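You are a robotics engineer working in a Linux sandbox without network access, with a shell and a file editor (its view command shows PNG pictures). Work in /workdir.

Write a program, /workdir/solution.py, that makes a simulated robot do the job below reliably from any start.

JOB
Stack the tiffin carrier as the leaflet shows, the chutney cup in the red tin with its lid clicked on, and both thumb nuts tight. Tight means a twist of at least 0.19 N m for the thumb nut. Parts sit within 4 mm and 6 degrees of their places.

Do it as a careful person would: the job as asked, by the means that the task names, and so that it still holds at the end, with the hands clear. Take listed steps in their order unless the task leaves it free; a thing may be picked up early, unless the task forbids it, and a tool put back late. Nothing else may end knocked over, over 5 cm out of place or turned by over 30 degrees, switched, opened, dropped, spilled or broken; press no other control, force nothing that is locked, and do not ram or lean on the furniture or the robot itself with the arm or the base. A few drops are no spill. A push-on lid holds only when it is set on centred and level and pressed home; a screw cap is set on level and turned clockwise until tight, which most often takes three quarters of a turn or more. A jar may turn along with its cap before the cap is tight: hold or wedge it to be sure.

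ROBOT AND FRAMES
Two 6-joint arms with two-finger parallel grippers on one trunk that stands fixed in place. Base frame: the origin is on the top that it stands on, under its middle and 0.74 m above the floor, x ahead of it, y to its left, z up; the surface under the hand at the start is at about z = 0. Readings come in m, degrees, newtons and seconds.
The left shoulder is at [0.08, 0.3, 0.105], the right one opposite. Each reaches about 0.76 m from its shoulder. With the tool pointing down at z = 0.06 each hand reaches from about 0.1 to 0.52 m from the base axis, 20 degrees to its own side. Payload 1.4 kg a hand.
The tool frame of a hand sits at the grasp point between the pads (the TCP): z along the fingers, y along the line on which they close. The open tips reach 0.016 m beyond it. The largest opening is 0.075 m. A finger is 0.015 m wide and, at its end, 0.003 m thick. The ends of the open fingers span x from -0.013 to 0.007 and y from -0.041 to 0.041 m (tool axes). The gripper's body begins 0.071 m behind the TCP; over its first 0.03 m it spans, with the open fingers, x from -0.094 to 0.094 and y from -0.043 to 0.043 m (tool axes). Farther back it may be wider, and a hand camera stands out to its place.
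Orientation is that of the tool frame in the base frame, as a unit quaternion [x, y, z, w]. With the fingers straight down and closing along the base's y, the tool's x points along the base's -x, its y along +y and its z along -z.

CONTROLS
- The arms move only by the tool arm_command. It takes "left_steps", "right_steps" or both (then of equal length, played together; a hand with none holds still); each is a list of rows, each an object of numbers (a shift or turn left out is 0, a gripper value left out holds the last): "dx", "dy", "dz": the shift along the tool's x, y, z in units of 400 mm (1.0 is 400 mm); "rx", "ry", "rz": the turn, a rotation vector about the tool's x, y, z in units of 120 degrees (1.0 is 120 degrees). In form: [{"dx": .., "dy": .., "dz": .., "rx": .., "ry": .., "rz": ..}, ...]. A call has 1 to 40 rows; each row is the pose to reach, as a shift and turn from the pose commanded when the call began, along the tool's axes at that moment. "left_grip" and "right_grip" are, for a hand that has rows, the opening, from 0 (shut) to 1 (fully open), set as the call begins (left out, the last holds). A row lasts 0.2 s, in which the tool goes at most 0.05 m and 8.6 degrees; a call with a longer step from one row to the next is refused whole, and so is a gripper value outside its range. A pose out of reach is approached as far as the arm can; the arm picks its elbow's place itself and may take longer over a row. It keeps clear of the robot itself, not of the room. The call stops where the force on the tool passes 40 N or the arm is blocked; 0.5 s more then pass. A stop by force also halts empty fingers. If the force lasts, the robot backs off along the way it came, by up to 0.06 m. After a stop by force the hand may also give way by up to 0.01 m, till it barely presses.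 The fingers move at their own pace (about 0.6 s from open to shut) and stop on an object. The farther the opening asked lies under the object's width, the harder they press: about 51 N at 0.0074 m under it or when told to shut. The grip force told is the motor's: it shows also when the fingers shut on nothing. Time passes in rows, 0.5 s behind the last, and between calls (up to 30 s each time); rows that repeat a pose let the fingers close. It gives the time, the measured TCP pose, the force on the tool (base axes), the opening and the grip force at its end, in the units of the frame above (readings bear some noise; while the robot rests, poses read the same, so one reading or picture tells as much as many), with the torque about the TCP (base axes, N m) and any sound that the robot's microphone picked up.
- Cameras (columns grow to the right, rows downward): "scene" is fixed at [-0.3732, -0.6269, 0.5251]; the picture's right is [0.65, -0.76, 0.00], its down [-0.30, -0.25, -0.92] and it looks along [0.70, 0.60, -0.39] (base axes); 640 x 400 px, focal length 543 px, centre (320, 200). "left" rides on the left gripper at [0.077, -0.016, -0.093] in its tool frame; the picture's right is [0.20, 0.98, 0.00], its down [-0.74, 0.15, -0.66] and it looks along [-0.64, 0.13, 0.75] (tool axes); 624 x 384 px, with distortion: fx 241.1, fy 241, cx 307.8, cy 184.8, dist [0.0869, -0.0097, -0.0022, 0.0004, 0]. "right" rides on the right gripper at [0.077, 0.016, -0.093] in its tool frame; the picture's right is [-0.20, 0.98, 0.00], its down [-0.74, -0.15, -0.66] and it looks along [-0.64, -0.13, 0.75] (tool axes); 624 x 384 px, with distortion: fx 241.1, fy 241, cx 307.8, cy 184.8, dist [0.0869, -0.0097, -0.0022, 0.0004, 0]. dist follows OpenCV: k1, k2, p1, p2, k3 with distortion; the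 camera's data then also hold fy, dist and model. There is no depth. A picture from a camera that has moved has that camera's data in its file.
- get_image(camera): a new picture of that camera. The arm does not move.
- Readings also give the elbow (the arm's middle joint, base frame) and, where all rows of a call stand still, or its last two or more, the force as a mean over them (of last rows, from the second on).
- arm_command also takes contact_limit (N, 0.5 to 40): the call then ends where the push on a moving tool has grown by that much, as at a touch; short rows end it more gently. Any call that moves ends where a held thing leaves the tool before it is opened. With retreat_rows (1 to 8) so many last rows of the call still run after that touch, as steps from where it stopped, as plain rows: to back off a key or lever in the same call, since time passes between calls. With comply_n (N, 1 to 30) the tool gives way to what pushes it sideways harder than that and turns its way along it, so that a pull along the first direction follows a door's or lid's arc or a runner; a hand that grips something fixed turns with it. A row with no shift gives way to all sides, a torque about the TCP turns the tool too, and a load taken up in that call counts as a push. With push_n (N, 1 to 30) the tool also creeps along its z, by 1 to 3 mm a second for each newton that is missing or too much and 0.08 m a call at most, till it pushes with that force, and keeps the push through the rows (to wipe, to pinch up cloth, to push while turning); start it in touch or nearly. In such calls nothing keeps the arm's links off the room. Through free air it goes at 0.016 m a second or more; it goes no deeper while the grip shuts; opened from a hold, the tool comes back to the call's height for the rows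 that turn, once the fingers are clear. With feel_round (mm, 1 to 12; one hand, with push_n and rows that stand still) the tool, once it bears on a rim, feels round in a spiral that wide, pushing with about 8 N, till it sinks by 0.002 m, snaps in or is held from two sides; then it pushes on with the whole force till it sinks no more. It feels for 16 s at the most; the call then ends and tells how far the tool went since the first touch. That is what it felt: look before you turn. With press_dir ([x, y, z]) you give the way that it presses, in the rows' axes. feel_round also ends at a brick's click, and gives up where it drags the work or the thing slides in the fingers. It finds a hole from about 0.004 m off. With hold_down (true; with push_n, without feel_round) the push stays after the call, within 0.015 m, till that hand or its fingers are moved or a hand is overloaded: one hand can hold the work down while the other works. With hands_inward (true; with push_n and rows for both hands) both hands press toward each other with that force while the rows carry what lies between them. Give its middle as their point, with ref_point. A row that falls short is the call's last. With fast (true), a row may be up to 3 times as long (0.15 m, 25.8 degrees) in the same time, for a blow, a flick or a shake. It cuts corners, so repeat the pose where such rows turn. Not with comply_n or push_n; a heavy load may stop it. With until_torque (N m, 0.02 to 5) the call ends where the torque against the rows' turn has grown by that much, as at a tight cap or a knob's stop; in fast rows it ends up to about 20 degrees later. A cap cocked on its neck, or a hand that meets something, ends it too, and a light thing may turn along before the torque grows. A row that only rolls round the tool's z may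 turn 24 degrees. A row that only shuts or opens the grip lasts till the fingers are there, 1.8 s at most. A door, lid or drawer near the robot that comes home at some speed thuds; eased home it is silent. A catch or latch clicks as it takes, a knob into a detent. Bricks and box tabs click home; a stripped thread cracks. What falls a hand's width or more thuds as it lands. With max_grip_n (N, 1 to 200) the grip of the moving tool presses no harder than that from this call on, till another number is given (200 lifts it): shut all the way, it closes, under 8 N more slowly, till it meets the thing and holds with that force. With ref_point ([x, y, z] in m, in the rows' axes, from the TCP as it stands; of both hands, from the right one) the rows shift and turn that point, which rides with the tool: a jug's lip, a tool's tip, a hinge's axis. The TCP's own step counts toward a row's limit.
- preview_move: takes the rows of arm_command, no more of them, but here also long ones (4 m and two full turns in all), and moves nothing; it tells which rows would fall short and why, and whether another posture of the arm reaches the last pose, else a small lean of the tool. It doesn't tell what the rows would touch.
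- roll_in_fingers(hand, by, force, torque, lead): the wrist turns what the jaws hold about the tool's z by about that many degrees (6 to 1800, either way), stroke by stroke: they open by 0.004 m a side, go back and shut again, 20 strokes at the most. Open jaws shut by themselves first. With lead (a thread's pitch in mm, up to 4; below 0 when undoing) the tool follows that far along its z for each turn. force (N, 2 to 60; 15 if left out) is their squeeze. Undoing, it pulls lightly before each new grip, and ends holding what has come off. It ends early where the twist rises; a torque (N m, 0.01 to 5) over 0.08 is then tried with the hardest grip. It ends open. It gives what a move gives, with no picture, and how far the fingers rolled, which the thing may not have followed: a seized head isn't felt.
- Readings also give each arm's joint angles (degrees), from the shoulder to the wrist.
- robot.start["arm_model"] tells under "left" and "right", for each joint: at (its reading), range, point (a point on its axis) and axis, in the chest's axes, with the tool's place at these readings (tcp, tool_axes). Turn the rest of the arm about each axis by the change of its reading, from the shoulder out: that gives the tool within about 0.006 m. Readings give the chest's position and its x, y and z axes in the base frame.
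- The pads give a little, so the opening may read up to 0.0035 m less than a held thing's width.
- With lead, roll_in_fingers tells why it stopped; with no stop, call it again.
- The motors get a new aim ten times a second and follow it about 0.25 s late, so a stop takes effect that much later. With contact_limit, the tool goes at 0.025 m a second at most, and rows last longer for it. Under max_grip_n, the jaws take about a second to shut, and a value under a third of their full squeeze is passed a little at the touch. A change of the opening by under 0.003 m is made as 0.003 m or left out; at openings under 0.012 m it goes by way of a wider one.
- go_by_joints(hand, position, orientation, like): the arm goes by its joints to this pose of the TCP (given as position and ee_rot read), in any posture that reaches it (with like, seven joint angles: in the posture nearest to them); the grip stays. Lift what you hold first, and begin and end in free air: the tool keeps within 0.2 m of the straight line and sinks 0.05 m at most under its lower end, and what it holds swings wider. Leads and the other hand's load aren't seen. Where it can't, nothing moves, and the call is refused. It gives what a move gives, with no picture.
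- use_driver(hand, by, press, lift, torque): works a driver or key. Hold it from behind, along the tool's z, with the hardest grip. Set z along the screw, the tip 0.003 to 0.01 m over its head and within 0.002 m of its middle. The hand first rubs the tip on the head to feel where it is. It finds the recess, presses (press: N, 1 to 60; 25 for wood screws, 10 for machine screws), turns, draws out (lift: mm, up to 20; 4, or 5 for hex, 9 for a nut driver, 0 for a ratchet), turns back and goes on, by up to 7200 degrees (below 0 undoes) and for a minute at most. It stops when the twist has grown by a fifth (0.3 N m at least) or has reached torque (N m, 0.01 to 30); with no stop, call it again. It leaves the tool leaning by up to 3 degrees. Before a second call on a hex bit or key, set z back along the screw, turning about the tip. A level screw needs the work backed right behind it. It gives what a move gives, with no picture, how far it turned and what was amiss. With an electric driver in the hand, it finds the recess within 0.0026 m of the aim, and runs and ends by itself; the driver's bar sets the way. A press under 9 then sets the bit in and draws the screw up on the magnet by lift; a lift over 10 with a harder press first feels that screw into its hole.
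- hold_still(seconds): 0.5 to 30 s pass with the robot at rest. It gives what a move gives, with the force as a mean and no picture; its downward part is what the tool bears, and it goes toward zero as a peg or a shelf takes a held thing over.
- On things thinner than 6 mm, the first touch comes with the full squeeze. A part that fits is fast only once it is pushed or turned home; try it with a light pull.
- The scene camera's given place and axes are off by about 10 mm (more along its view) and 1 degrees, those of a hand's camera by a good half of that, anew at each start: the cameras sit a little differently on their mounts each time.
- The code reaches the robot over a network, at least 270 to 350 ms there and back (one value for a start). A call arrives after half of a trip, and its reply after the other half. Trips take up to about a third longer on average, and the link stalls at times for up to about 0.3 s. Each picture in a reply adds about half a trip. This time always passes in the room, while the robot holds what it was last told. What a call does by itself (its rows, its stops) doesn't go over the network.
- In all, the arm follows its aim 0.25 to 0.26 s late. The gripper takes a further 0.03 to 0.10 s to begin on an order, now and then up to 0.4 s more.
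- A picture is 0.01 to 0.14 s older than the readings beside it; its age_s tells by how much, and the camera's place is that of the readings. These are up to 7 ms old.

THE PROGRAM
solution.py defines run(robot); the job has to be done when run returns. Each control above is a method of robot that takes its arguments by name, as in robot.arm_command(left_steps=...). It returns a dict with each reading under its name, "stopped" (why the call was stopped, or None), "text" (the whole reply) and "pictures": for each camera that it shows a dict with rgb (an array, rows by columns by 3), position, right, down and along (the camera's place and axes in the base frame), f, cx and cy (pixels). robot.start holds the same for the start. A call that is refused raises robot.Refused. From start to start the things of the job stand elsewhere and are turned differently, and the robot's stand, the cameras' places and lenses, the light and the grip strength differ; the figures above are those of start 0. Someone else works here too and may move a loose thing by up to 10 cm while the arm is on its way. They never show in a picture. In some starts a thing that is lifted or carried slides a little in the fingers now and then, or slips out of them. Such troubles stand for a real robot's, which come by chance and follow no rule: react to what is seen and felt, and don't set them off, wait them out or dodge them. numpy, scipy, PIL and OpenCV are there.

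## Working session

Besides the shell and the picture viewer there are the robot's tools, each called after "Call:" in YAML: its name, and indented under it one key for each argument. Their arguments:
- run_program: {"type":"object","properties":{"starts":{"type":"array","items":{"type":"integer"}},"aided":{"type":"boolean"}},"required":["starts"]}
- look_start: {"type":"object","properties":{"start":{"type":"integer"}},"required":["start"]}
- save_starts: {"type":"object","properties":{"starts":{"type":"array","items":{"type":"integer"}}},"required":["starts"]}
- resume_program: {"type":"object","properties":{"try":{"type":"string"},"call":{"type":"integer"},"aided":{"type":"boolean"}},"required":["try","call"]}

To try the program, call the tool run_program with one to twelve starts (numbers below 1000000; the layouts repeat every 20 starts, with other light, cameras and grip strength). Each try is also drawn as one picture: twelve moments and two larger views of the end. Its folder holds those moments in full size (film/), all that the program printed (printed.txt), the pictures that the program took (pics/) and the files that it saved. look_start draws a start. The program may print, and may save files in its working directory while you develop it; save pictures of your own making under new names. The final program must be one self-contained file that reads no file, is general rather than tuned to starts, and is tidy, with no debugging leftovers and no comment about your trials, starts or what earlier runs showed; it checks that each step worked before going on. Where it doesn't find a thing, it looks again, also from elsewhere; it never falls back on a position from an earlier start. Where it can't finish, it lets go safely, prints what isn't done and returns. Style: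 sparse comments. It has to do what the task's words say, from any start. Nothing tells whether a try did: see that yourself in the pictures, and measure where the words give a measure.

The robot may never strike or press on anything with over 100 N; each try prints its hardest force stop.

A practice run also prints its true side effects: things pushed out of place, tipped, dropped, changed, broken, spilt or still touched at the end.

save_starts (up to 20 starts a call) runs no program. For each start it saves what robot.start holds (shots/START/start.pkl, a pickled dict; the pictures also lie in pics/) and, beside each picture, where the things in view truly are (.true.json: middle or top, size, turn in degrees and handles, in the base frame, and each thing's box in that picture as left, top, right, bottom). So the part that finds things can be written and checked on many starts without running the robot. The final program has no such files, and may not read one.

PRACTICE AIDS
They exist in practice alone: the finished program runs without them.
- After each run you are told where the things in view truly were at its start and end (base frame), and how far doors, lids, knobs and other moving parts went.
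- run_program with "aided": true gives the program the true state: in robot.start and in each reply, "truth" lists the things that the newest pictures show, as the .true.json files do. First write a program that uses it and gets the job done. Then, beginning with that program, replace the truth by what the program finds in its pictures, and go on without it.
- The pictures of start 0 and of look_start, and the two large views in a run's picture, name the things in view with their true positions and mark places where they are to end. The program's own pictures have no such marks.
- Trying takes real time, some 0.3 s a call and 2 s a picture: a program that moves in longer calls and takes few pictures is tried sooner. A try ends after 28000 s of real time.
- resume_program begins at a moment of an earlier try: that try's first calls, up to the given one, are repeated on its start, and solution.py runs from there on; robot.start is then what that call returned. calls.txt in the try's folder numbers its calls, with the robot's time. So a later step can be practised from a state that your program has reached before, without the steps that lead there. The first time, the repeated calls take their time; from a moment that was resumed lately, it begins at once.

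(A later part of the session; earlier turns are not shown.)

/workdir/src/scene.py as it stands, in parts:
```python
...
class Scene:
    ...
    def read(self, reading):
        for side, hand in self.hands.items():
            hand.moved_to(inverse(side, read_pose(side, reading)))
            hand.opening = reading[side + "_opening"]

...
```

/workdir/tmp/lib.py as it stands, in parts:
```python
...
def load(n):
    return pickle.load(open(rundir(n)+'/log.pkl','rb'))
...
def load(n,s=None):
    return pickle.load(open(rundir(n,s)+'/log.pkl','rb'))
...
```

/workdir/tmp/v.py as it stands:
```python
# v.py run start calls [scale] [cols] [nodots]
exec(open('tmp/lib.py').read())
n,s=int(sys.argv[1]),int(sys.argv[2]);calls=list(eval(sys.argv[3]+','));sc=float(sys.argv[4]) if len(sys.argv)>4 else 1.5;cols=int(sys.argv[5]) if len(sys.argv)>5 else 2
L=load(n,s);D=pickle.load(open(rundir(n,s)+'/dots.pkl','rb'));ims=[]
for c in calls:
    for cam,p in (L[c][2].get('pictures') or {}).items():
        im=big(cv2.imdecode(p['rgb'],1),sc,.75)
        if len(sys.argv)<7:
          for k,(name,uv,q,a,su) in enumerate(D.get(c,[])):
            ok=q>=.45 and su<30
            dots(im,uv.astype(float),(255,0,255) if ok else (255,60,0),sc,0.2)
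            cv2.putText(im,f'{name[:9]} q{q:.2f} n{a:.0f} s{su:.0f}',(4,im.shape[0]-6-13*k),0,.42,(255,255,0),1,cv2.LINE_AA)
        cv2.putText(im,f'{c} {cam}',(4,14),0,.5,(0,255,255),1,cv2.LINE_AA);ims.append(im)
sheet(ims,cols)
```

```bash
cd /workdir; grep -v "play" runs/012_start5/trace.txt | cut -c1-275 | grep -v "^  \+[A-Za-z~^]" | sed 's/  */ /g' | head -90; export OMP_NUM_THREADS=1; python - <<'E'
exec(open('tmp/lib.py').read())
L=load(12,3)
for i in (-2,-1):print(L[i][0],L[i][2]['text'][:700].split('left_position')[0],[l for l in L[i][2]['text'].split('\n') if 'reach' in l or 'right_joint' in l or 'right_pos' in l])
E
tail -32 runs/012_start3/trace.txt | grep "^ *[0-9]" | cut -c1-200
```

```text
 32 98.5 SNAP green tin 32
 38 127.7 grasp right green tin off [ 0.4 -0.6 0.9 0.3 0.4 -0.1] lean 30 open 24.6 [ 394.9 -396.1 3.4 -84.7 0.4] [395, -395, 4, 52, -84, 0]
 39 128.9 gripped right green tin off [ 0.3 0.2 1.3 0.4 0.2 -0. ] lean 30 open 2.7 [ 394.3 -396.6 3.4 -84.7 0.4] [394, -397, 4, 53, -85, 0]
 41 131.2 lifted right green tin off [1.2 2. 1.6 0.8 0.4 0.5] lean 30 open 2.7 [ 388.8 -396.1 54.6 -84.3 1.4] [389, -395, 53, 104, -85, 1]
 41 131.2 vantage left doubt 0.56 [1 1 1 1] [ 85.2 212.4 -81.8]
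 46 146.7 inspect green tin rel [ -1.6 -3.2 219.2 -1.6 0. 0.4] sd [0.7 0.8 0.6 0.3 0.3 0.7] keys [ 3.1 2.4 219.2 219.2] | est [286.7 -28.2 219.1 -11. 1.7] [284, -25, 215, 268, -12, 2] | base [287.9 -25.4 -0.1 -11.3 0.3] [286, -25, 0, 213, -11, 0]
 50 153.2 inspect green tin rel [ -0.3 -1.6 181.2 -0.7 0.3 -0.2] sd [0.5 0.7 0.6 0.3 0.3 0.6] keys [ 0.9 1.4 181.5 180.8] | est [287.8 -26.8 181.1 -11.4 1. ] [286, -25, 178, 228, -12, 1] | base [287.3 -25.2 -0.1 -11.2 0.3] [286, -25, 0, 213, -11, 0]
 53 158.1 inspect green tin rel [ 0.2 -0.6 181.2 -0.4 0.1 -0.2] sd [0.4 0.6 0.6 0.3 0.3 0.6] keys [ 0.3 0.6 181.3 181.1] | est [288.4 -26. 181.1 -11.3 0.6] [287, -24, 178, 228, -12, 1] | base [287.1 -25.2 -0.1 -11.1 0.4] [286, -25, 0, 213, -11, 0]
 56 162.4 inspect green tin rel [ -0. -0. 169. -0.2 -0.1 -0. ] sd [0.6 0.9 0.6 0.4 0.3 0.7] keys [ 0.2 0.1 168.9 169.1] | est [288.2 -25.8 168.9 -11.1 0.4] [286, -24, 167, 216, -12, 0] | base [287.1 -25.3 -0.1 -11.1 0.4] [286, -25, 0, 213, -11, 0]
 60 171.6 inspect green tin rel [ 2.2 0.8 5.4 0.4 0.2 -0. ] sd [0.4 0.6 0.5 0.5 0.5 0.9] keys [2.4 2.4 5.6 5.2] | est [290.1 -22.3 5.4 -11.6 1.3] [289, -22, 5, 55, -12, 1] | base [287.6 -22.7 0. -11.6 1.2] [289, -22, 0, 213, -11, 0]
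 64 179.2 inspect green tin rel [ 2.8 2.3 4.2 1.1 -0.1 0.1] sd [1.1 1.2 2.1 2.1 2. 1.3] keys [3.2 3.3 4. 4.3] | est [291.6 -21.2 4.1 -11.7 1.1] [289, -23, 5, 53, -11, 0] | base [288.3 -22.9 -0. -11.8 1. ] [289, -22, 0, 213, -11, 0]
 64 179.2 SNAP blue tin 64
 66 185.5 miss left first thumb nut n=8 q=0.34 s=1
 69 193.2 grasp left blue tin off [-0.6 0.3 0.4 0.1 0.1 0.3] lean 35 open 24.2 [227.1 267.7 5.8 -22. 0.6] [226, 269, 3, 55, 157, 1]
 70 194.5 gripped left blue tin off [-0.6 -0.1 0.5 0. 0.1 0.2] lean 35 open 3.5 [227.5 267.9 5.8 -22. 0.6] [229, 270, 3, 55, 157, 1]
 72 196.8 lifted left blue tin off [ 0.5 -1.4 0.3 -0.3 -0.1 0.5] lean 35 open 3.5 [225.2 267.4 59.7 -21.8 1.3] [225, 269, 56, 109, 157, 1]
 72 196.8 vantage right doubt 0.47 [1 1 1 1] [ -64.5 -179.3 -59.9]
 77 214.2 inspect blue tin rel [ -4.4 2.2 222.4 0.8 0.3 -2. ] sd [0.7 1. 0.6 0.4 0.3 1.2] keys [ 5.9 4.4 222.8 222.1] | est [287.6 -19.8 222.5 -12.9 1. ] [285, -20, 221, 271, 167, 0] | base [290.2 -22.5 0.1 -10.9 0.3] [289, -22, 0, 213, -11, 0]
 79 219.2 miss left frame n=31 q=0.23 s=0
 80 219.2 inspect blue tin rel [ -1.3 2. 222.8 0.4 0.4 0.1] sd [0.6 0.9 0.5 0.4 0.3 1. ] keys [ 2. 2.2 223.3 222.4] | est [290.7 -20.5 222.9 -10.9 0.8] [287, -22, 222, 270, 169, 0] | base [290.2 -22.5 0.1 -11. 0.4] [289, -22, 0, 213, -11, 0]
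 84 226.3 inspect blue tin rel [ -2. -1.1 181.4 0.1 0.2 -0.4] sd [0.5 0.8 0.5 0.4 0.3 0.9] keys [ 1.9 2.5 181.6 181.1] | est [289.6 -23.1 181.5 -10.9 0.6] [287, -24, 181, 229, 169, 0] | base [290.8 -22.2 0.1 -10.5 0.3] [289, -22, 0, 213, -11, 0]
 87 231.3 inspect blue tin rel [ -1.5 0. 182.1 -0.1 -0. -0.1] sd [0.5 0.7 0.5 0.4 0.3 0.9] keys [ 1.6 1.5 182.1 182.2] | est [290.4 -22. 182.3 -10.6 0.3] [288, -22, 181, 231, 169, 1] | base [290.8 -22.3 0.2 -10.4 0.4] [289, -22, 0, 213, -11, 0]
 90 236.4 inspect blue tin rel [ -0.2 0.5 181.6 0.2 -0.1 0.1] sd [0.4 0.7 0.4 0.4 0.3 0.9] keys [ 0.3 0.6 181.4 181.7] | est [291.9 -21.8 181.8 -10.3 0.3] [289, -22, 181, 231, 170, 0] | base [290.8 -22.4 0.2 -10.4 0.4] [289, -22, 0, 213, -11, 0]
 93 240.6 inspect blue tin rel [ -1. 0.7 168.9 0.4 0.1 0.2] sd [0.7 1. 0.5 0.5 0.4 1.1] keys [ 0.9 1.1 168.9 168.8] | est [290.6 -21.9 169.1 -10.4 0.4] [289, -21, 169, 218, 170, 0] | base [290.3 -23.2 0.2 -10.6 0.4] [289, -22, 0, 213, -11, 0]
 97 248.9 inspect blue tin rel [ 0. 1.4 48. 0.4 -0.6 -0.1] sd [1.1 1.2 0.7 0.6 0.6 2.6] keys [ 1.2 1.1 47.3 48.7] | est [290.5 -23.8 48.3 -10.6 0.5] [289, -23, 47, 98, 169, 1] | base [289.8 -25.9 0.3 -10.5 1. ] [289, -22, 0, 213, -11, 0]
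 101 256.0 inspect blue tin rel [-0.1 0.7 48.5 0.3 -0.4 -0.6] sd [1.5 1.5 2.1 2.1 2.1 2.6] keys [ 1.2 0.4 48. 49. ] | est [291.2 -24. 48.8 -10.5 0.5] [289, -23, 47, 95, 169, 0] | base [290.9 -25.2 0.3 -9.9 0.6] [289, -22, 0, 213, -11, 0]
 101 256.0 SNAP yellow tin 101
 106 273.4 grasp right yellow tin off [-0.7 -0.8 0.2 -0.2 -0.1 -0.6] lean 30 open 23.8 [ 246.3 -222.1 4.6 -91.3 0.4] [246, -221, 4, 52, -91, 0]
 107 274.7 gripped right yellow tin off [-0.8 0.1 0.4 -0.2 -0.3 -0.6] lean 30 open 3.1 [ 245.9 -222.5 4.6 -91.3 0.4] [244, -222, 4, 52, -91, 0]
 109 276.9 lifted right yellow tin off [ 0.5 1.9 -0.2 0.8 -0.5 0.5] lean 30 open 3.1 [ 240.6 -227.4 51.6 -89.8 1.5] [240, -226, 50, 101, -91, 1]
 109 276.9 vantage left doubt 0.51 [1 1 1 1] [-23.4 209.8 -86.5]
 114 293.8 inspect yellow tin rel [ -0.6 -4.7 221.6 -0.6 0.2 -0.2] sd [0.7 1.2 0.7 0.5 0.4 1.1] keys [ 4.2 4.6 221.9 221.3] | est [290.3 -26.5 222. -10.1 1.2] [287, -25, 218, 270, -11, 1] | base [290.4 -23.8 0.3 -9.9 0.6] [289, -22, 0, 213, -11, 0]
 117 299.1 inspect yellow tin rel [ 0.3 -2.5 224.1 -0.3 -0.2 0. ] sd [0.6 1.2 0.7 0.4 0.4 1. ] keys [ 2.3 2.3 223.9 224.3] | est [291.4 -24.5 224.5 -9.9 0.8] [289, -23, 220, 273, -11, 1] | base [290.4 -23.7 0.4 -9.9 0.5] [289, -22, 0, 213, -11, 0]
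 121 305.8 inspect yellow tin rel [ 0.2 -0.6 182.1 -0.2 -0.2 0.5] sd [0.4 1. 0.6 0.4 0.3 1. ] keys [ 1. 0.1 181.8 182.4] | est [291.6 -22.8 182.6 -9.7 0.7] [289, -21, 179, 231, -11, 1] | base [290.6 -23.5 0.5 -10.1 0.5] [289, -22, 0, 213, -11, 0]
 124 310.9 inspect yellow tin rel [ 0.6 -0.7 182. -0.3 0. 0.5] sd [0.4 1. 0.6 0.4 0.3 0.9] keys [ 1.3 0.6 182. 182. ] | est [292.1 -22.8 182.5 -9.9 0.8] [290, -22, 179, 231, -11, 1] | base [290.7 -23.3 0.5 -10.3 0.5] [289, -22, 0, 213, -11, 0]
 127 315.9 inspect yellow tin rel [ -0.1 -0.2 182.3 -0.1 -0.1 0.1] sd [0.4 0.8 0.6 0.4 0.3 0.8] keys [ 0.3 0.1 182.3 182.4] | est [291.5 -22.1 182.8 -10.3 0.5] [289, -21, 180, 231, -12, 1] | base [290.7 -23.2 0.5 -10.4 0.5] [289, -22, 0, 213, -11, 0]
 130 320.4 inspect yellow tin rel [ 0.7 1.9 179.2 1.8 -0.8 0.3] sd [0.6 1.1 0.7 0.5 0.4 1. ] keys [ 0.5 1.2 178.2 180.1] | est [293. -20.9 179.7 -10.2 1.5] [290, -20, 175, 230, -12, 2] | base [291.1 -23.7 0.5 -10.5 0.4] [289, -22, 0, 213, -11, 0]
 134 326.6 inspect yellow tin rel [ 1.9 -0.9 181.6 -0.1 -0.5 -0.2] sd [0.4 1. 0.6 0.5 0.3 0.9] keys [ 1.7 2. 181.1 182.2] | est [293.6 -23.4 182.2 -10.9 0.6] [291, -22, 179, 231, -13, 1] | base [291. -23.2 0.5 -10.7 0.4] [289, -22, 0, 213, -11, 0]
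 137 331.6 inspect yellow tin rel [ 1.5 -0.5 181.4 -0.5 -0.4 -0. ] sd [0.4 1. 0.6 0.5 0.3 0.8] keys [ 1.2 1.2 180.9 181.8] | est [293.2 -22.8 181.9 -10.8 0.9] [291, -22, 178, 231, -13, 1] | base [291. -23. 0.5 -10.7 0.4] [289, -22, 0, 213, -11, 0]
 140 336.6 inspect yellow tin rel [ 0.4 0.7 182.6 -0.5 0.2 -0.3] sd [0.4 0.8 0.6 0.4 0.3 0.8] keys [ 1.5 0.8 182.9 182.4] | est [292.4 -21.5 183.1 -10.9 0.9] [290, -20, 181, 231, -13, 1] | base [291. -22.9 0.5 -10.6 0.4] [289, -22, 0, 213, -11, 0]
 143 341.5 inspect yellow tin rel [ -0.5 0.1 182.7 0. 0.2 -0.2] sd [0.3 0.8 0.6 0.4 0.3 0.7] keys [ 0.5 0.4 182.9 182.4] | est [291.3 -21.9 183.2 -10.8 0.5] [289, -21, 181, 231, -13, 0] | base [291. -22.8 0.5 -10.6 0.3] [289, -22, 0, 213, -11, 0]
 146 345.9 inspect yellow tin rel [ -0.2 0.3 174.2 0.9 -0.2 -0.6] sd [0.5 1.1 0.7 0.5 0.4 0.9] keys [ 0.6 1. 174. 174.4] | est [292.1 -22.1 174.7 -11.3 0.6] [289, -21, 171, 225, -13, 2] | base [291.5 -23.2 0.5 -10.7 0.4] [289, -22, 0, 213, -11, 0]
 150 352.9 inspect yellow tin rel [ 1.1 -0.2 88.9 0.9 0.4 -0.2] sd [0.6 0.9 0.6 0.6 0.5 1.5] keys [ 1.5 1.6 89.4 88.3] | est [292.2 -23.1 89.3 -11.4 0.8] [291, -22, 89, 139, -12, 1] | base [290.4 -23.7 0.4 -11.2 0.8] [289, -22, 0, 213, -11, 0]
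 154 359.3 inspect yellow tin rel [ 1.8 2.3 88.2 1.1 -0.1 -1.2] sd [0.6 1.1 0.7 0.7 0.6 1.2] keys [ 3.5 1.8 88.1 88.3] | est [293.2 -21.2 88.5 -12.4 0.7] [291, -22, 89, 137, -12, 0] | base [290.1 -23.8 0.4 -11.2 0.7] [289, -22, 0, 213, -11, 0]
 154 359.3 SNAP red tin 154
 159 376.5 grasp left red tin off [-0.9 0.1 -0.9 0. -0.1 -0.1] lean 35 open 24.6 [391.6 271.7 3.5 -83.9 0.6] [392, 270, 4, 52, -84, 0]
 160 377.7 gripped left red tin off [-1.6 -0.1 -0.1 -0.1 -0.3 0.1] lean 35 open 2.3 [391. 272.5 3.5 -83.9 0.6] [391, 272, 2, 57, -84, 2]
 162 380.0 lifted left red tin off [ 0.4 -1.6 -2.3 -1.5 -1.4 1. ] lean 35 open 2.3 [386.3 273.4 55.2 -83.9 1.6] [385, 273, 54, 106, -84, 1]
 162 380.0 Traceback (most recent call last):
<run_path>.Setback: out of the left arm's reach
arm_command time_s: 202.0
 ['right_position: [0.2568, 0.2141, 0.1433]', 'right_joint angles: [71.4, 41.7, 0.0, 48.8, 52.6, 100.6, 10.3]', 'right hand out of reach, approached as far as the arm can: row 17 (row 17: the arm would meet the other arm; short by 0.009 m and 1.0 degrees)']
go_by_joints time_s: 203.1
 ['right_position: [0.2577, 0.2141, 0.1442]', 'right_joint angles: [71.3, 41.6, 0.0, 48.7, 52.6, 100.5, 10.3]']
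  68  182.2 inspect green tin rel [-1.5 -0.4  5.3  1.   0.4 -0.8] sd [0.4 0.9 0.5 0.5 0.5 0.8] keys [1.2 2.3 5.8 4.8] | est [359.6 -88.8   5.9 -86.3   1.1] [357, -90, 5, 57, -86, 2] | base [360.1 -90.
  70  190.9   play r [ 42.   3.  70.  74.  -7. -12.] err [-0.39 -0.13  0.35 -0.33 -0.23 -0.48] s [ 0  1 -1  1  0  0] mm [ 1.7 -1.2 -0.6] bias [-0.08 -0.44  0.13 -0.44 -0.25  0.04]
  72  190.9 inspect green tin rel [-0.3 -0.1  5.8  0.9  0.2 -1.1] sd [1.  1.2 1.6 2.  2.  1.3] keys [0.6 1.9 6.1 5.6] | est [359.2 -90.1   6.3 -86.4   0.9] [358, -90, 5, 54, -85, 1] | base [359.4 -90.
  72  190.9 SNAP blue tin 72
  73  197.7   play l [  0. -15.  85.  82.   0.   0.] err [-0.29 -0.47  0.58 -0.24 -0.55 -0.03] s [ 1 -1 -1  1 -1  1] mm [-1.3  0.4 -0.8] bias [0. 0. 0. 0. 0. 0.]
  75  203.1 Traceback (most recent call last):
```

```bash
cd /workdir; awk '$1>=116 && $1<=150' runs/012_start5/trace.txt | grep play | cut -c1-200| sed 's/  */ /g'; export OMP_NUM_THREADS=1; python tmp/v.py 12 5 126,127,153,154
```

```text
 118 302.3 play r [44. 1. 81. 67. 5. 9.] err [-0.01 -0.07 0.01 0.24 -0.22 -0.08] s [ 1 -1 1 -1 -1 1] mm [-1.2 -0.4 -0.1] bias [-0.17 -0.3 -0.04 -0.17 -0.02 -0.24]
 119 305.8 play r [44. 1. 83. 65. 5. 9.] err [ 0.04 -0.11 -0.02 0.04 -0.01 -0.23] s [ 1 -1 1 -1 -1 1] mm [-0.3 -0.2 0.7] bias [-0.17 -0.3 -0.04 -0.17 -0.02 -0.24]
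 122 310.9 play r [44. 1. 83. 65. 5. 10.] err [-0.11 0.09 -0.15 0.17 -0.14 -0.21] s [ 1 -1 1 -1 -1 1] mm [ 0.2 -0.4 0.1] bias [-0.2 -0.21 -0.02 -0.21 -0.01 -0.05]
 125 315.9 play r [44. 1. 83. 65. 6. 10.] err [-0.05 -0.13 0.05 0.03 -0.22 -0.12] s [ 1 -1 1 -1 -1 1] mm [-0.5 -0.2 0.4] bias [-0.12 -0.28 0.1 -0.34 0.1 0.11]
 128 320.4 play r [44. -0. 87. 62. 6. 10.] err [-0.13 -1.26 -0.14 -0.57 -0. -0.13] s [ 0 -1 1 -1 0 0] mm [ 0.6 -0.6 8.9] bias [-0.08 -0.18 0.06 -0.37 0.27 0.21]
 131 323.1 play r [44. 1. 81. 67. 6. 10.] err [-0.12 -0.31 1.08 -0.86 0.34 0.3 ] s [ 1 1 -1 1 1 1] mm [ 1.2 -0.9 -2.9] bias [-0.08 -0.18 0.06 -0.37 0.27 0.21]
 132 326.6 play r [44. 0. 83. 65. 6. 10.] err [-0.07 -0.3 0.35 -0.41 0.03 0.17] s [ 1 -1 1 -1 -1 1] mm [ 0.3 -0.2 0.4] bias [-0.08 -0.18 0.06 -0.37 0.27 0.21]
 135 331.6 play r [44. 0. 83. 65. 6. 11.] err [ 0.08 0.06 -0.03 0.04 0.37 -0.14] s [ 1 -1 1 -1 -1 1] mm [ 0.5 -0.5 -0.1] bias [-0.02 0.07 -0.22 -0.04 0.25 0.07]
 138 336.6 play r [44. 0. 83. 65. 6. 11.] err [ 0.05 0.51 -0.73 0.57 0.04 0.16] s [ 1 -1 1 -1 -1 1] mm [0.2 0.7 0.3] bias [-0.09 0.02 -0.2 -0.07 -0.05 0.18]
 141 341.5 play r [44. 0. 83. 65. 6. 11.] err [ 0.05 0.03 -0.13 0.21 -0.16 0.27] s [ 1 -1 1 -1 -1 1] mm [-1. 0.4 0.2] bias [-0.13 -0.39 0.39 -0.53 -0.08 0.05]
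 144 345.9 play r [44. -1. 87. 62. 6. 11.] err [-0.14 -1.5 0.96 -1.12 0.08 -0.09] s [ 0 -1 1 -1 0 0] mm [ 0. -1.6 4.8] bias [-0.17 -0.41 0.49 -0.7 0.05 -0.17]
 147 350.2 play r [ 44. -4. 107. 45. 6. 10.] err [ 0.09 -0.42 0.39 -0.17 -0.03 -0.26] s [ 0 1 1 -1 0 -1] mm [-1.2 -0.5 0.4] bias [-0.17 -0.41 0.49 -0.7 0.05 -0.17]
 148 352.9 play r [ 44. -4. 110. 41. 6. 10.] err [ 0.01 -0.5 -0.54 0.41 0.16 -0.15] s [ 0 1 1 -1 1 1] mm [ 0.6 -0.2 5.5] bias [-0.17 -0.41 0.49 -0.7 0.05 -0.17]
```

View /workdir/tmp/a.png

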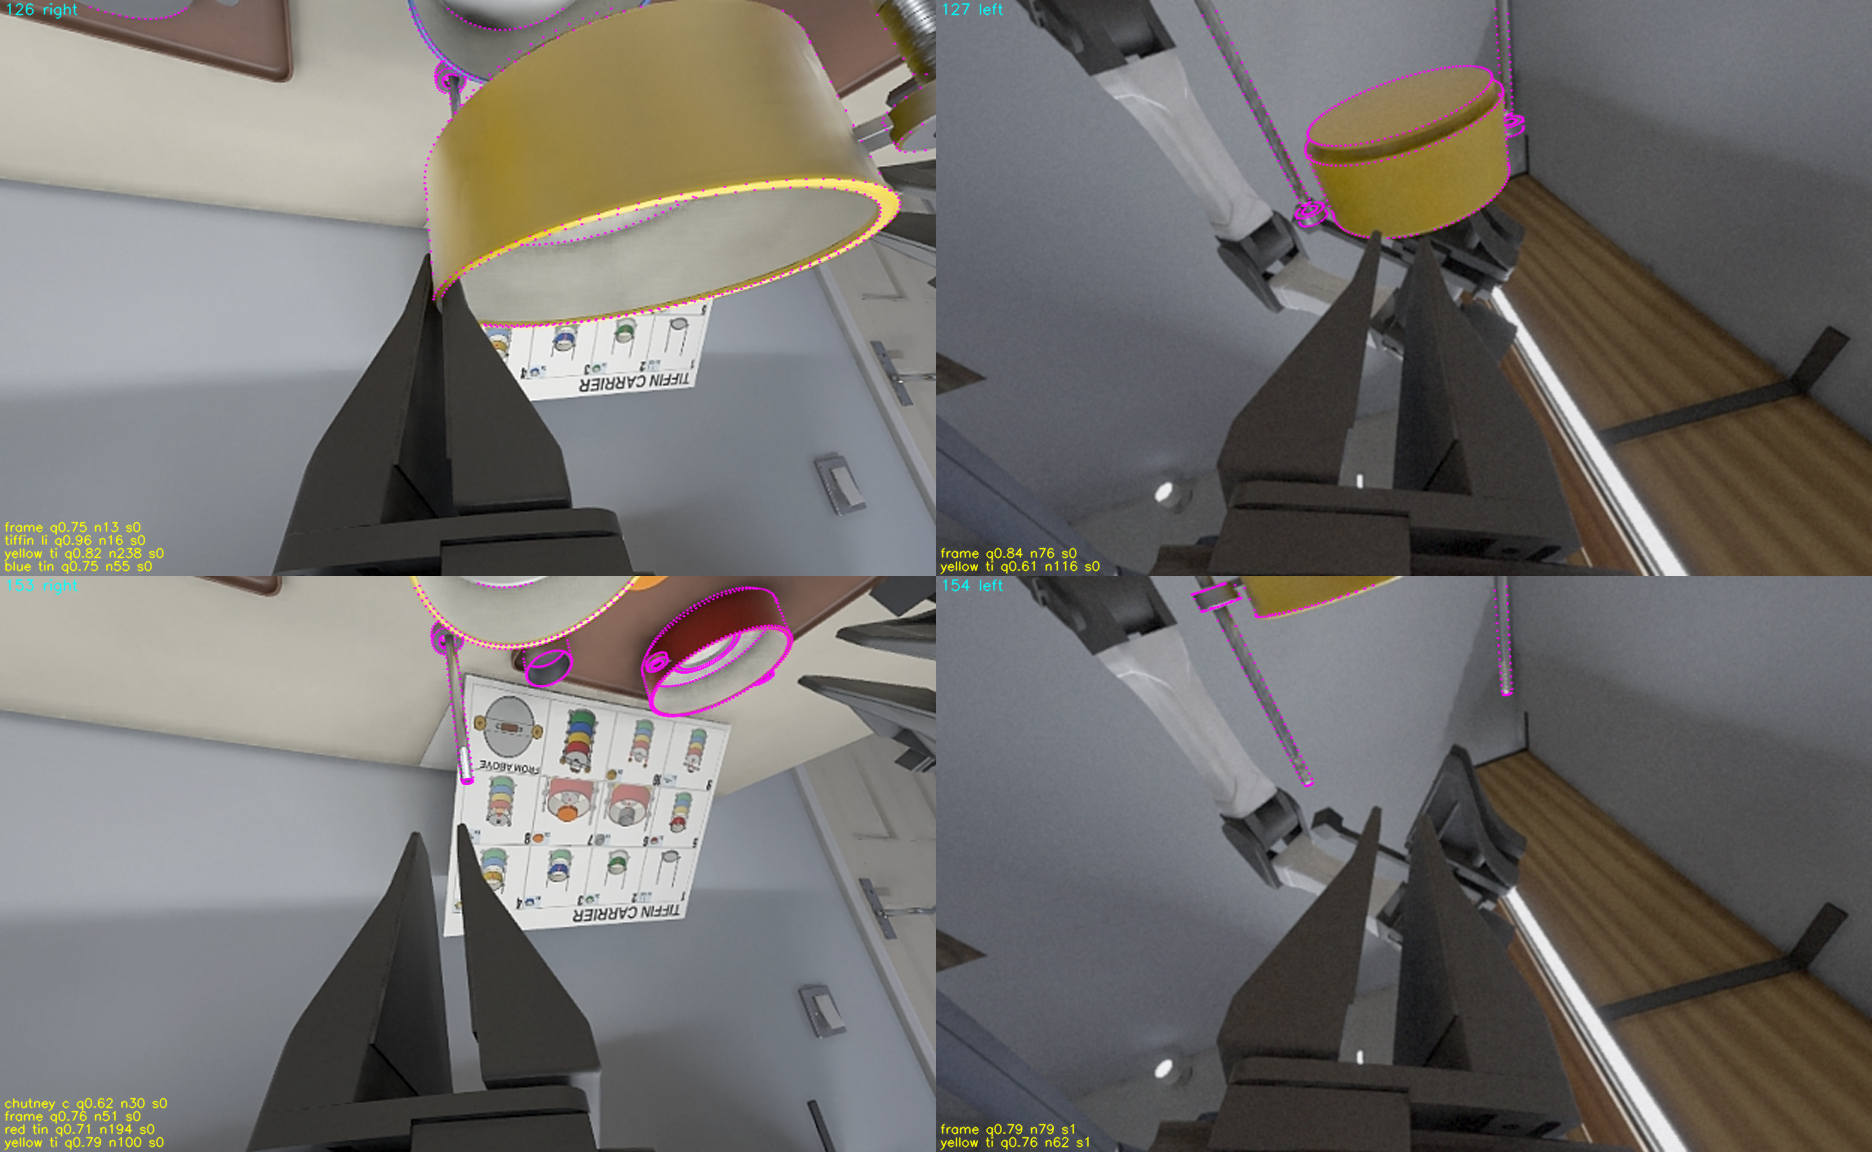

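```bash
cd /workdir; wc -l src/*.py; cat build.sh; cat src/kin.py src/shapes.py src/things.py
```

```text
  209 src/arm.py
   77 src/dev.py
  211 src/job.py
  162 src/kin.py
  211 src/picture.py
   88 src/plan.py
  228 src/scene.py
   92 src/shapes.py
  134 src/things.py
  112 src/track.py
   23 src/x1.py
   24 src/x2.py
   28 src/x3.py
   64 src/x_base.py
 1663 total
cd /workdir/src; cat kin.py shapes.py things.py picture.py track.py scene.py arm.py plan.py job.py dev.py $@ > ../solution.py; python -c "import ast;ast.parse(open('/workdir/solution.py').read())"
import os
import time

os.environ.setdefault("OMP_NUM_THREADS", "1")

import cv2
import numpy as np
from scipy import ndimage, sparse, spatial
from scipy.spatial.transform import Rotation

cv2.setNumThreads(1)

SIDES = ("left", "right")
SIGN = {"left": 1.0, "right": -1.0}
UP = np.array([0.0, 0.0, 1.0])
rad, deg, norm, inv = np.radians, np.degrees, np.linalg.norm, np.linalg.inv


# ---------------------------------------------------------------- poses

def pose(rot=None, at=None):
    T = np.eye(4)
    if rot is not None:
        T[:3, :3] = rot
    if at is not None:
        T[:3, 3] = at
    return T


def shift(x, y, z):
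    T = np.zeros(np.broadcast(x, y, z).shape + (4, 4)) + np.eye(4)
    T[..., 0, 3], T[..., 1, 3], T[..., 2, 3] = x, y, z
    return T


def turn(axis, angle):
    i, j = ((1, 2), (2, 0), (0, 1))["xyz".index(axis)]
    c, s = np.cos(rad(angle)), np.sin(rad(angle))
    T = np.zeros(np.shape(angle) + (4, 4)) + np.eye(4)
    T[..., i, i], T[..., i, j], T[..., j, i], T[..., j, j] = c, -s, s, c
    return T


def apply(T, points):
    return np.asarray(points) @ T[..., :3, :3].swapaxes(-1, -2) + (T[:3, 3] if T.ndim == 2 else T[..., None, :3, 3])


def twist(v):
    return pose(cv2.Rodrigues(np.array(v[3:6], float))[0], v[:3])


def untwist(T):
    return np.r_[T[:3, 3], Rotation.from_matrix(T[:3, :3]).as_rotvec()]


def adjoint(T):
    R = T[:3, :3]
    return np.block([[R, np.cross(T[:3, 3], R.T).T], [np.zeros((3, 3)), R]])


def spread_of(across, up, tilt, yaw):
    """Standard deviations of a pose, from millimetres and degrees."""
    return np.r_[across / 1000, across / 1000, up / 1000, rad([tilt, tilt, yaw])]


def blend(A, B, t):
    return A @ twist(untwist(inv(A) @ B) * t)


def gap(A, B):
    v = untwist(inv(A) @ B)
    return norm(v[:3]), deg(norm(v[3:]))


def wrap(angle, period=360.0):
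    return (angle + period / 2) % period - period / 2


def yaw_of(T):
    return deg(np.arctan2(T[1, 0], T[0, 0]))


def tilt_of(T):
    return deg(np.arccos(np.clip(T[2, 2], -1, 1)))


def standing(x, y, z, yaw=0.0):
    return shift(x, y, z) @ turn("z", yaw)


def unit(v):
    return np.asarray(v, float) / norm(v)


def raised(T, by):
    return shift(0, 0, by) @ T


def leaning(lean):
    """Fingers down, leaning toward x about the line on which they close."""
    return turn("y", 180 - lean)


# ---------------------------------------------------------------- arm kinematics

UPPER_ARM, FOREARM, WRIST = 0.264, (-0.06, 0.0, 0.245), 0.074
WRIST_TO_TCP = np.array([0.044, 0.0, 0.166])
JOINT_LOW = np.array([-148.0, -88.0, 2.0, -88.0, -88.0, -118.0])
JOINT_HIGH = np.array([148.0, 118.0, 175.0, 88.0, 88.0, 118.0])


def arm_root(side):
    return np.array([0.06, 0.3 * SIGN[side], 0.105])


def links(side, q):
    shoulder = shift(*arm_root(side)) @ turn("z", q[..., 0]) @ shift(0.02, 0, 0) @ turn("y", q[..., 1])
    elbow = shoulder @ shift(0, 0, UPPER_ARM) @ turn("y", q[..., 2])
    pitch = elbow @ shift(*FOREARM) @ turn("y", q[..., 3])
    wrist = pitch @ shift(0, 0, WRIST) @ turn("x", q[..., 4])
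    return shoulder, elbow, pitch, wrist, wrist @ turn("z", q[..., 5]) @ shift(*WRIST_TO_TCP)


def forward(side, q):
    return links(side, q)[-1]


def inverse(side, T):
    """Joint angles of one tool pose or of a stack of them; NaN where out of reach."""
    R = T[..., :3, :3]
    w = T[..., :3, 3] - R @ WRIST_TO_TCP - arm_root(side)
    q0 = np.arctan2(w[..., 1], w[..., 0])
    c, s = np.cos(q0)[..., None], np.sin(q0)[..., None]
    out, across, up = c * R[..., 0, :] + s * R[..., 1, :], c * R[..., 1, :] - s * R[..., 0, :], R[..., 2, :]
    q4 = -np.arcsin(np.clip(across[..., 2], -1, 1))
    q5 = np.arctan2(across[..., 0], across[..., 1])
    pitch = np.arctan2(out[..., 2], up[..., 2]) % (2 * np.pi)
    x = np.hypot(w[..., 0], w[..., 1]) - 0.02 - WRIST * np.sin(pitch)
    z = w[..., 2] - WRIST * np.cos(pitch)
    fore = norm(FOREARM)
    cosine = (x * x + z * z - UPPER_ARM ** 2 - fore ** 2) / (2 * UPPER_ARM * fore)
    bend = np.arccos(np.where(np.abs(cosine) <= 1, cosine, np.nan))
    q1 = np.arctan2(x, z) - np.arctan2(fore * np.sin(bend), UPPER_ARM + fore * np.cos(bend))
    q2 = bend - np.arctan2(FOREARM[0], FOREARM[2])
    return deg(np.stack([q0, q1, q2, pitch - q1 - q2, q4, q5], -1))


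def joint_rates(side, q):
    """The twist of the tool, in its own frame, for a radian of each joint."""
    back = inv(forward(side, q))
    return np.array([untwist(back @ T) for T in forward(side, q + deg(1e-5) * np.eye(6))]).T / 1e-5


def joint_margin(q):
    room = np.minimum(q - JOINT_LOW, JOINT_HIGH - q)
    room[..., 2] = np.minimum(room[..., 2], q[..., 2] - 25)
    return np.nan_to_num(room.min(-1), nan=-90.0)


def read_pose(side, reading):
    return pose(Rotation.from_quat(reading[side + "_ee_rot"]).as_matrix(), reading[side + "_position"])


# ---------------------------------------------------------------- shapes

class Shape:
    """Solids in a thing's own frame, and points on the edges that they can show."""

    def __init__(self):
        self.tubes, self.hulls, self.flanks = [], [], []
        self.points, self.tangents, self.weights = np.zeros((0, 3)), np.zeros((0, 3)), np.zeros(0)
        self.colour, self.spots, self.tinted, self.hides_itself = None, np.zeros((0, 3)), False, True

    def add(self, points, tangents, weight):
        self.points = np.r_[self.points, points]
        self.tangents = np.r_[self.tangents, tangents]
        self.weights = np.r_[self.weights, np.full(len(points), weight)]

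    def ring(self, radius, z, at=np.eye(4), weight=1.0):
        n = int(np.clip(radius * 3600, 24, 110))
        a = (np.arange(n) + 0.5) * 2 * np.pi / n
        c, s = np.cos(a), np.sin(a)
        self.add(apply(at, np.c_[radius * c, radius * s, np.full(n, z)]),
                 np.c_[-s, c, 0 * a] @ at[:3, :3].T * (2 * np.pi * radius / n), weight)

    def path(self, corners):
        corners = np.array(corners, float)
        for a, b in zip(corners, corners[1:]):
            n = max(2, int(norm(b - a) / 0.0028))
            self.add(a + np.outer((np.arange(n) + 0.5) / n, b - a), np.tile((b - a) / n, (n, 1)), 1.0)

    def paint(self, colour, *circles):
        a = np.arange(24) * np.pi / 12
        self.colour = colour
        self.spots = np.concatenate([np.c_[r * np.cos(a), r * np.sin(a), np.full(24, z)] for r, z in circles])

    def tube(self, outer, inner, low, high, at=np.eye(4), flank=1.0):
        self.tubes.append((inv(at), outer, inner, low, high))
        if flank:
            n = max(2, int((high - low) / 0.0035))
            self.flanks.append((at, outer, low + (np.arange(n) + 0.5) * (high - low) / n, (high - low) / n, flank))

    def hull(self, corners):
        self.hulls.append(spatial.ConvexHull(corners).equations)

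    def block(self, low, high):
        self.hull([(x, y, z) for x in (low[0], high[0]) for y in (low[1], high[1]) for z in (low[2], high[2])])

    def outline(self, eye):
        """Edge points, their tangents and weights as seen from eye, hidden ones included."""
        points, tangents, weights = [self.points], [self.tangents], [self.weights]
        for at, radius, heights, step, weight in self.flanks:
            e = apply(inv(at), eye)
            distance = np.hypot(e[0], e[1])
            if distance < 1.05 * radius:
                continue
            for a in np.arctan2(e[1], e[0]) + np.arccos(radius / distance) * np.array([-1, 1]):
                foot = apply(at, (radius * np.cos(a), radius * np.sin(a), 0))
                points.append(foot + np.outer(heights, at[:3, 2]))
                tangents.append(np.tile(at[:3, 2] * step, (len(heights), 1)))
                weights.append(np.full(len(heights), weight))
        return np.concatenate(points), np.concatenate(tangents), np.concatenate(weights)

    def hides(self, points, eye, grow=-0.0003):
        """Which of the points the solids hide from eye."""
        hidden = np.zeros(len(points), bool)
        with np.errstate(divide="ignore", invalid="ignore"):
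            for back, outer, inner, low, high in self.tubes:
                p = apply(back, points)
                d = apply(back, eye) - p
                ta, tb = (low - grow - p[:, 2]) / d[:, 2], (high + grow - p[:, 2]) / d[:, 2]
                t0, t1 = np.maximum(np.minimum(ta, tb), 0), np.minimum(np.maximum(ta, tb), 1)
                a, b, c = (d[:, :2] ** 2).sum(1), (p[:, :2] * d[:, :2]).sum(1), (p[:, :2] ** 2).sum(1)
                near, first, last = (a * t * t + 2 * b * t + c for t in (np.clip(-b / a, t0, t1), t0, t1))
                hidden |= ((t0 < t1) & (near < (outer + grow) ** 2)
                           & (np.maximum(first, last) > (inner - grow) ** 2 * (inner > 0)))
            for planes in self.hulls:
                over = points @ planes[:, :3].T + planes[:, 3] - grow
                rate = (eye - points) @ planes[:, :3].T
                t = -over / rate
                hidden |= (np.where(rate < 0, t, 0).max(1).clip(0) < np.where(rate >= 0, t, 1).min(1).clip(None, 1))
        return hidden


    def distance(self, points):
        distance = np.full(len(points), np.inf)
        for back, outer, inner, low, high in self.tubes:
            x, y, z = apply(back, points).T
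            across = np.hypot(x, y)
            across, along = np.maximum(across - outer, inner - across), np.maximum(z - high, low - z)
            distance = np.minimum(distance, np.hypot(across.clip(0), along.clip(0)))
        for planes in self.hulls:
            distance = np.minimum(distance, (points @ planes[:, :3].T + planes[:, 3]).max(1))
        return distance


# ---------------------------------------------------------------- the parts

ROD, ROD_RADIUS, ROD_TOP = 0.066, 0.003, 0.213
EARS = (shift(-ROD, 0, 0), shift(ROD, 0, 0))
TRAY = 0.004
TIN_RADIUS, TIN_HEIGHT, TIN_PITCH, TIN_FLOOR, TIN_EYE = 0.0539, 0.048, 0.041, 0.0093, 0.0355
CUP_RADIUS, CUP_HEIGHT = 0.022, 0.024
CAP_RADIUS, CAP_HEIGHT = 0.0252, 0.010
NUT_RADIUS, NUT_HEIGHT = 0.0127, 0.0143

# hue from, hue to, least and greatest saturation
COLOURS = {"green": (68, 175, 0.15, 1), "blue": (190, 275, 0.15, 1), "yellow": (28, 68, 0.4, 1),
           "red": (-30, 20, 0.35, 1), "orange": (14, 48, 0.5, 1), "brass": (26, 64, 0.42, 1), "steel": (-180, 360, 0, 0.33)}


def tin_shape(colour):
    shape = Shape()
    shape.tube(0.0545, 0.0527, 0.0072, TIN_HEIGHT)
    shape.tube(0.0527, 0, 0.0072, TIN_FLOOR, flank=0)
    shape.tube(0.0498, 0, 0, 0.0072, flank=0)
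    shape.ring(0.0527, TIN_HEIGHT)
    shape.ring(0.055, TIN_HEIGHT)
    shape.ring(0.0545, 0.0072, weight=0.4)
    shape.ring(0.0498, 0, weight=0.2)
    shape.ring(0.0526, TIN_FLOOR, weight=0.2)
    for ear in EARS:
        shape.tube(0.0084, 0.0045, TIN_EYE, 0.041, ear)
        for radius in (0.0084, 0.0045):
            shape.ring(radius, 0.041, ear)
            shape.ring(radius, TIN_EYE, ear, 0.7)
    if colour == "red":
        shape.tube(0.0273, 0.0231, 0.001, 0.0146, flank=0)
        shape.ring(0.0273, 0.0146, weight=0.6)
        shape.ring(0.0231, 0.0146, weight=0.6)
    shape.paint(colour, (TIN_RADIUS, TIN_HEIGHT), (0.0545, 0.038), (0.0545, 0.028))
    shape.tinted = True
    return shape


def frame_shape():
    shape = Shape()
    shape.tube(0.0575, 0.055, 0, 0.0083)
    shape.ring(0.0572, 0.0083)
    shape.ring(0.0572, 0, weight=0.5)
    for ear, s in zip(EARS, (-1, 1)):
        shape.tube(0.0029, 0, 0.004, ROD_TOP, ear)
        shape.ring(0.0024, ROD_TOP, ear)
        shape.path([(s * x, y, 0.004) for x, y in ((0.059, -0.0114), (0.0777, -0.0114), (0.0777, 0.0114), (0.059, 0.0114))])
    shape.paint("steel", (0.02, 0.004), (0.04, 0.004))
    return shape


def lid_shape():
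    shape = Shape()
    shape.tube(0.0553, 0, 0.005, 0.0086, flank=0)
    shape.ring(0.0553, 0.0086)
    shape.tube(0.0105, 0, 0.0086, 0.0234)
    shape.ring(0.0105, 0.0234)
    shape.ring(0.0105, 0.0086)
    for ear in EARS:
        shape.tube(0.0084, 0.0042, 0.006, 0.0251, ear, 0.5)
        shape.ring(0.0084, 0.0251, ear)
        shape.ring(0.0042, 0.0251, ear)
        shape.ring(0.0084, 0.006, ear, 0.3)
    shape.paint("steel", (0.025, 0.009), (0.045, 0.009))
    return shape


def handle_shape():
    shape = Shape()
    shape.block((-0.078, -0.0108, 0), (0.078, 0.0108, 0.004))
    shape.path([(0.078 * a, 0.0108 * b, 0.004) for a, b in ((1, 1), (1, -1), (-1, -1), (-1, 1), (1, 1))])
    grip = shift(0, 0, 0.034) @ turn("y", 90)
    shape.tube(0.0067, 0, -0.0188, 0.0188, grip)
    for ear, s in zip(EARS, (-1, 1)):
        shape.ring(0.004, 0.004, ear)
        shape.ring(0.0067, s * 0.0188, grip)
        shape.tube(0.002, 0, 0.004, 0.03, shift(s * 0.0265, 0, 0))
    shape.colour = "steel"
    shape.spots = np.array([(x, y, 0.004) for x in np.linspace(-0.055, 0.055, 12) for y in (-0.005, 0.005)])
    return shape


def cup_shape():
    shape = Shape()
    shape.tube(0.0218, 0.021, 0, CUP_HEIGHT)
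    shape.ring(0.0218, CUP_HEIGHT)
    shape.ring(0.0214, 0, weight=0.3)
    shape.paint("steel", (0.006, CUP_HEIGHT), (0.015, CUP_HEIGHT))
    return shape


def cap_shape():
    shape = Shape()
    shape.tube(CAP_RADIUS, 0, 0, CAP_HEIGHT)
    shape.ring(CAP_RADIUS, CAP_HEIGHT)
    shape.ring(CAP_RADIUS, 0)
    shape.paint("orange", (0.008, CAP_HEIGHT), (0.02, CAP_HEIGHT))
    return shape


def nut_shape():
    shape = Shape()
    shape.tube(NUT_RADIUS, 0, 0.004, NUT_HEIGHT)
    shape.ring(NUT_RADIUS, NUT_HEIGHT)
    shape.ring(NUT_RADIUS, 0.004, weight=0.6)
    shape.ring(0.003, NUT_HEIGHT)
    shape.paint("brass", (0.008, NUT_HEIGHT))
    return shape


def hand_shape(side, opening):
    shape = Shape()
    for s in (-1, 1):
        def finger(*corners):
            return [(x / 1000, s * (y / 1000 + opening / 2), z / 1000) for x, y, z in corners]

        knuckle = [(6.5, 0, -15), (6.5, 6.2, -15), (-29, 0, -15), (-29, 6.2, -15)]
        shape.hull(finger((6.5, 0, 15), (6.5, 1.5, 15), (-7, 0, 11), (-7, 1.5, 11), *knuckle))
        shape.hull(finger((6.5, 3, -66), (6.5, 23.5, -52), (6.5, 23.5, -66), (-75, 3, -66), (-75, 23.5, -66), *knuckle))
        if s == -SIGN[side]:
            shape.path(finger((5.9, 1, 16), (6.4, 6.2, -15), (6.4, 23.2, -55.8), (6.4, 23.3, -63.4), (5.2, 3.7, -62.4)))
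            inner = (-49.7, 1.3, -39)
        else:
            shape.path(finger((5.9, 1, 16), (6.4, 6.2, -15), (5.9, 21.8, -50.6), (4.6, 23.3, -66)))
            inner = (-51.3, 2.2, -36.9)
        if opening > 0.06:
            shape.path(finger((3.3, -0.5, 13), (-6.8, -1.05, 9.9), inner))
    shape.block((-0.094, -0.05, -0.1), (0.0065, 0.05, -0.064))
    shape.tube(0.03, 0, -0.24, -0.1, shift(-0.044, 0, 0), flank=0)
    shape.hides_itself = False
    return shape
```

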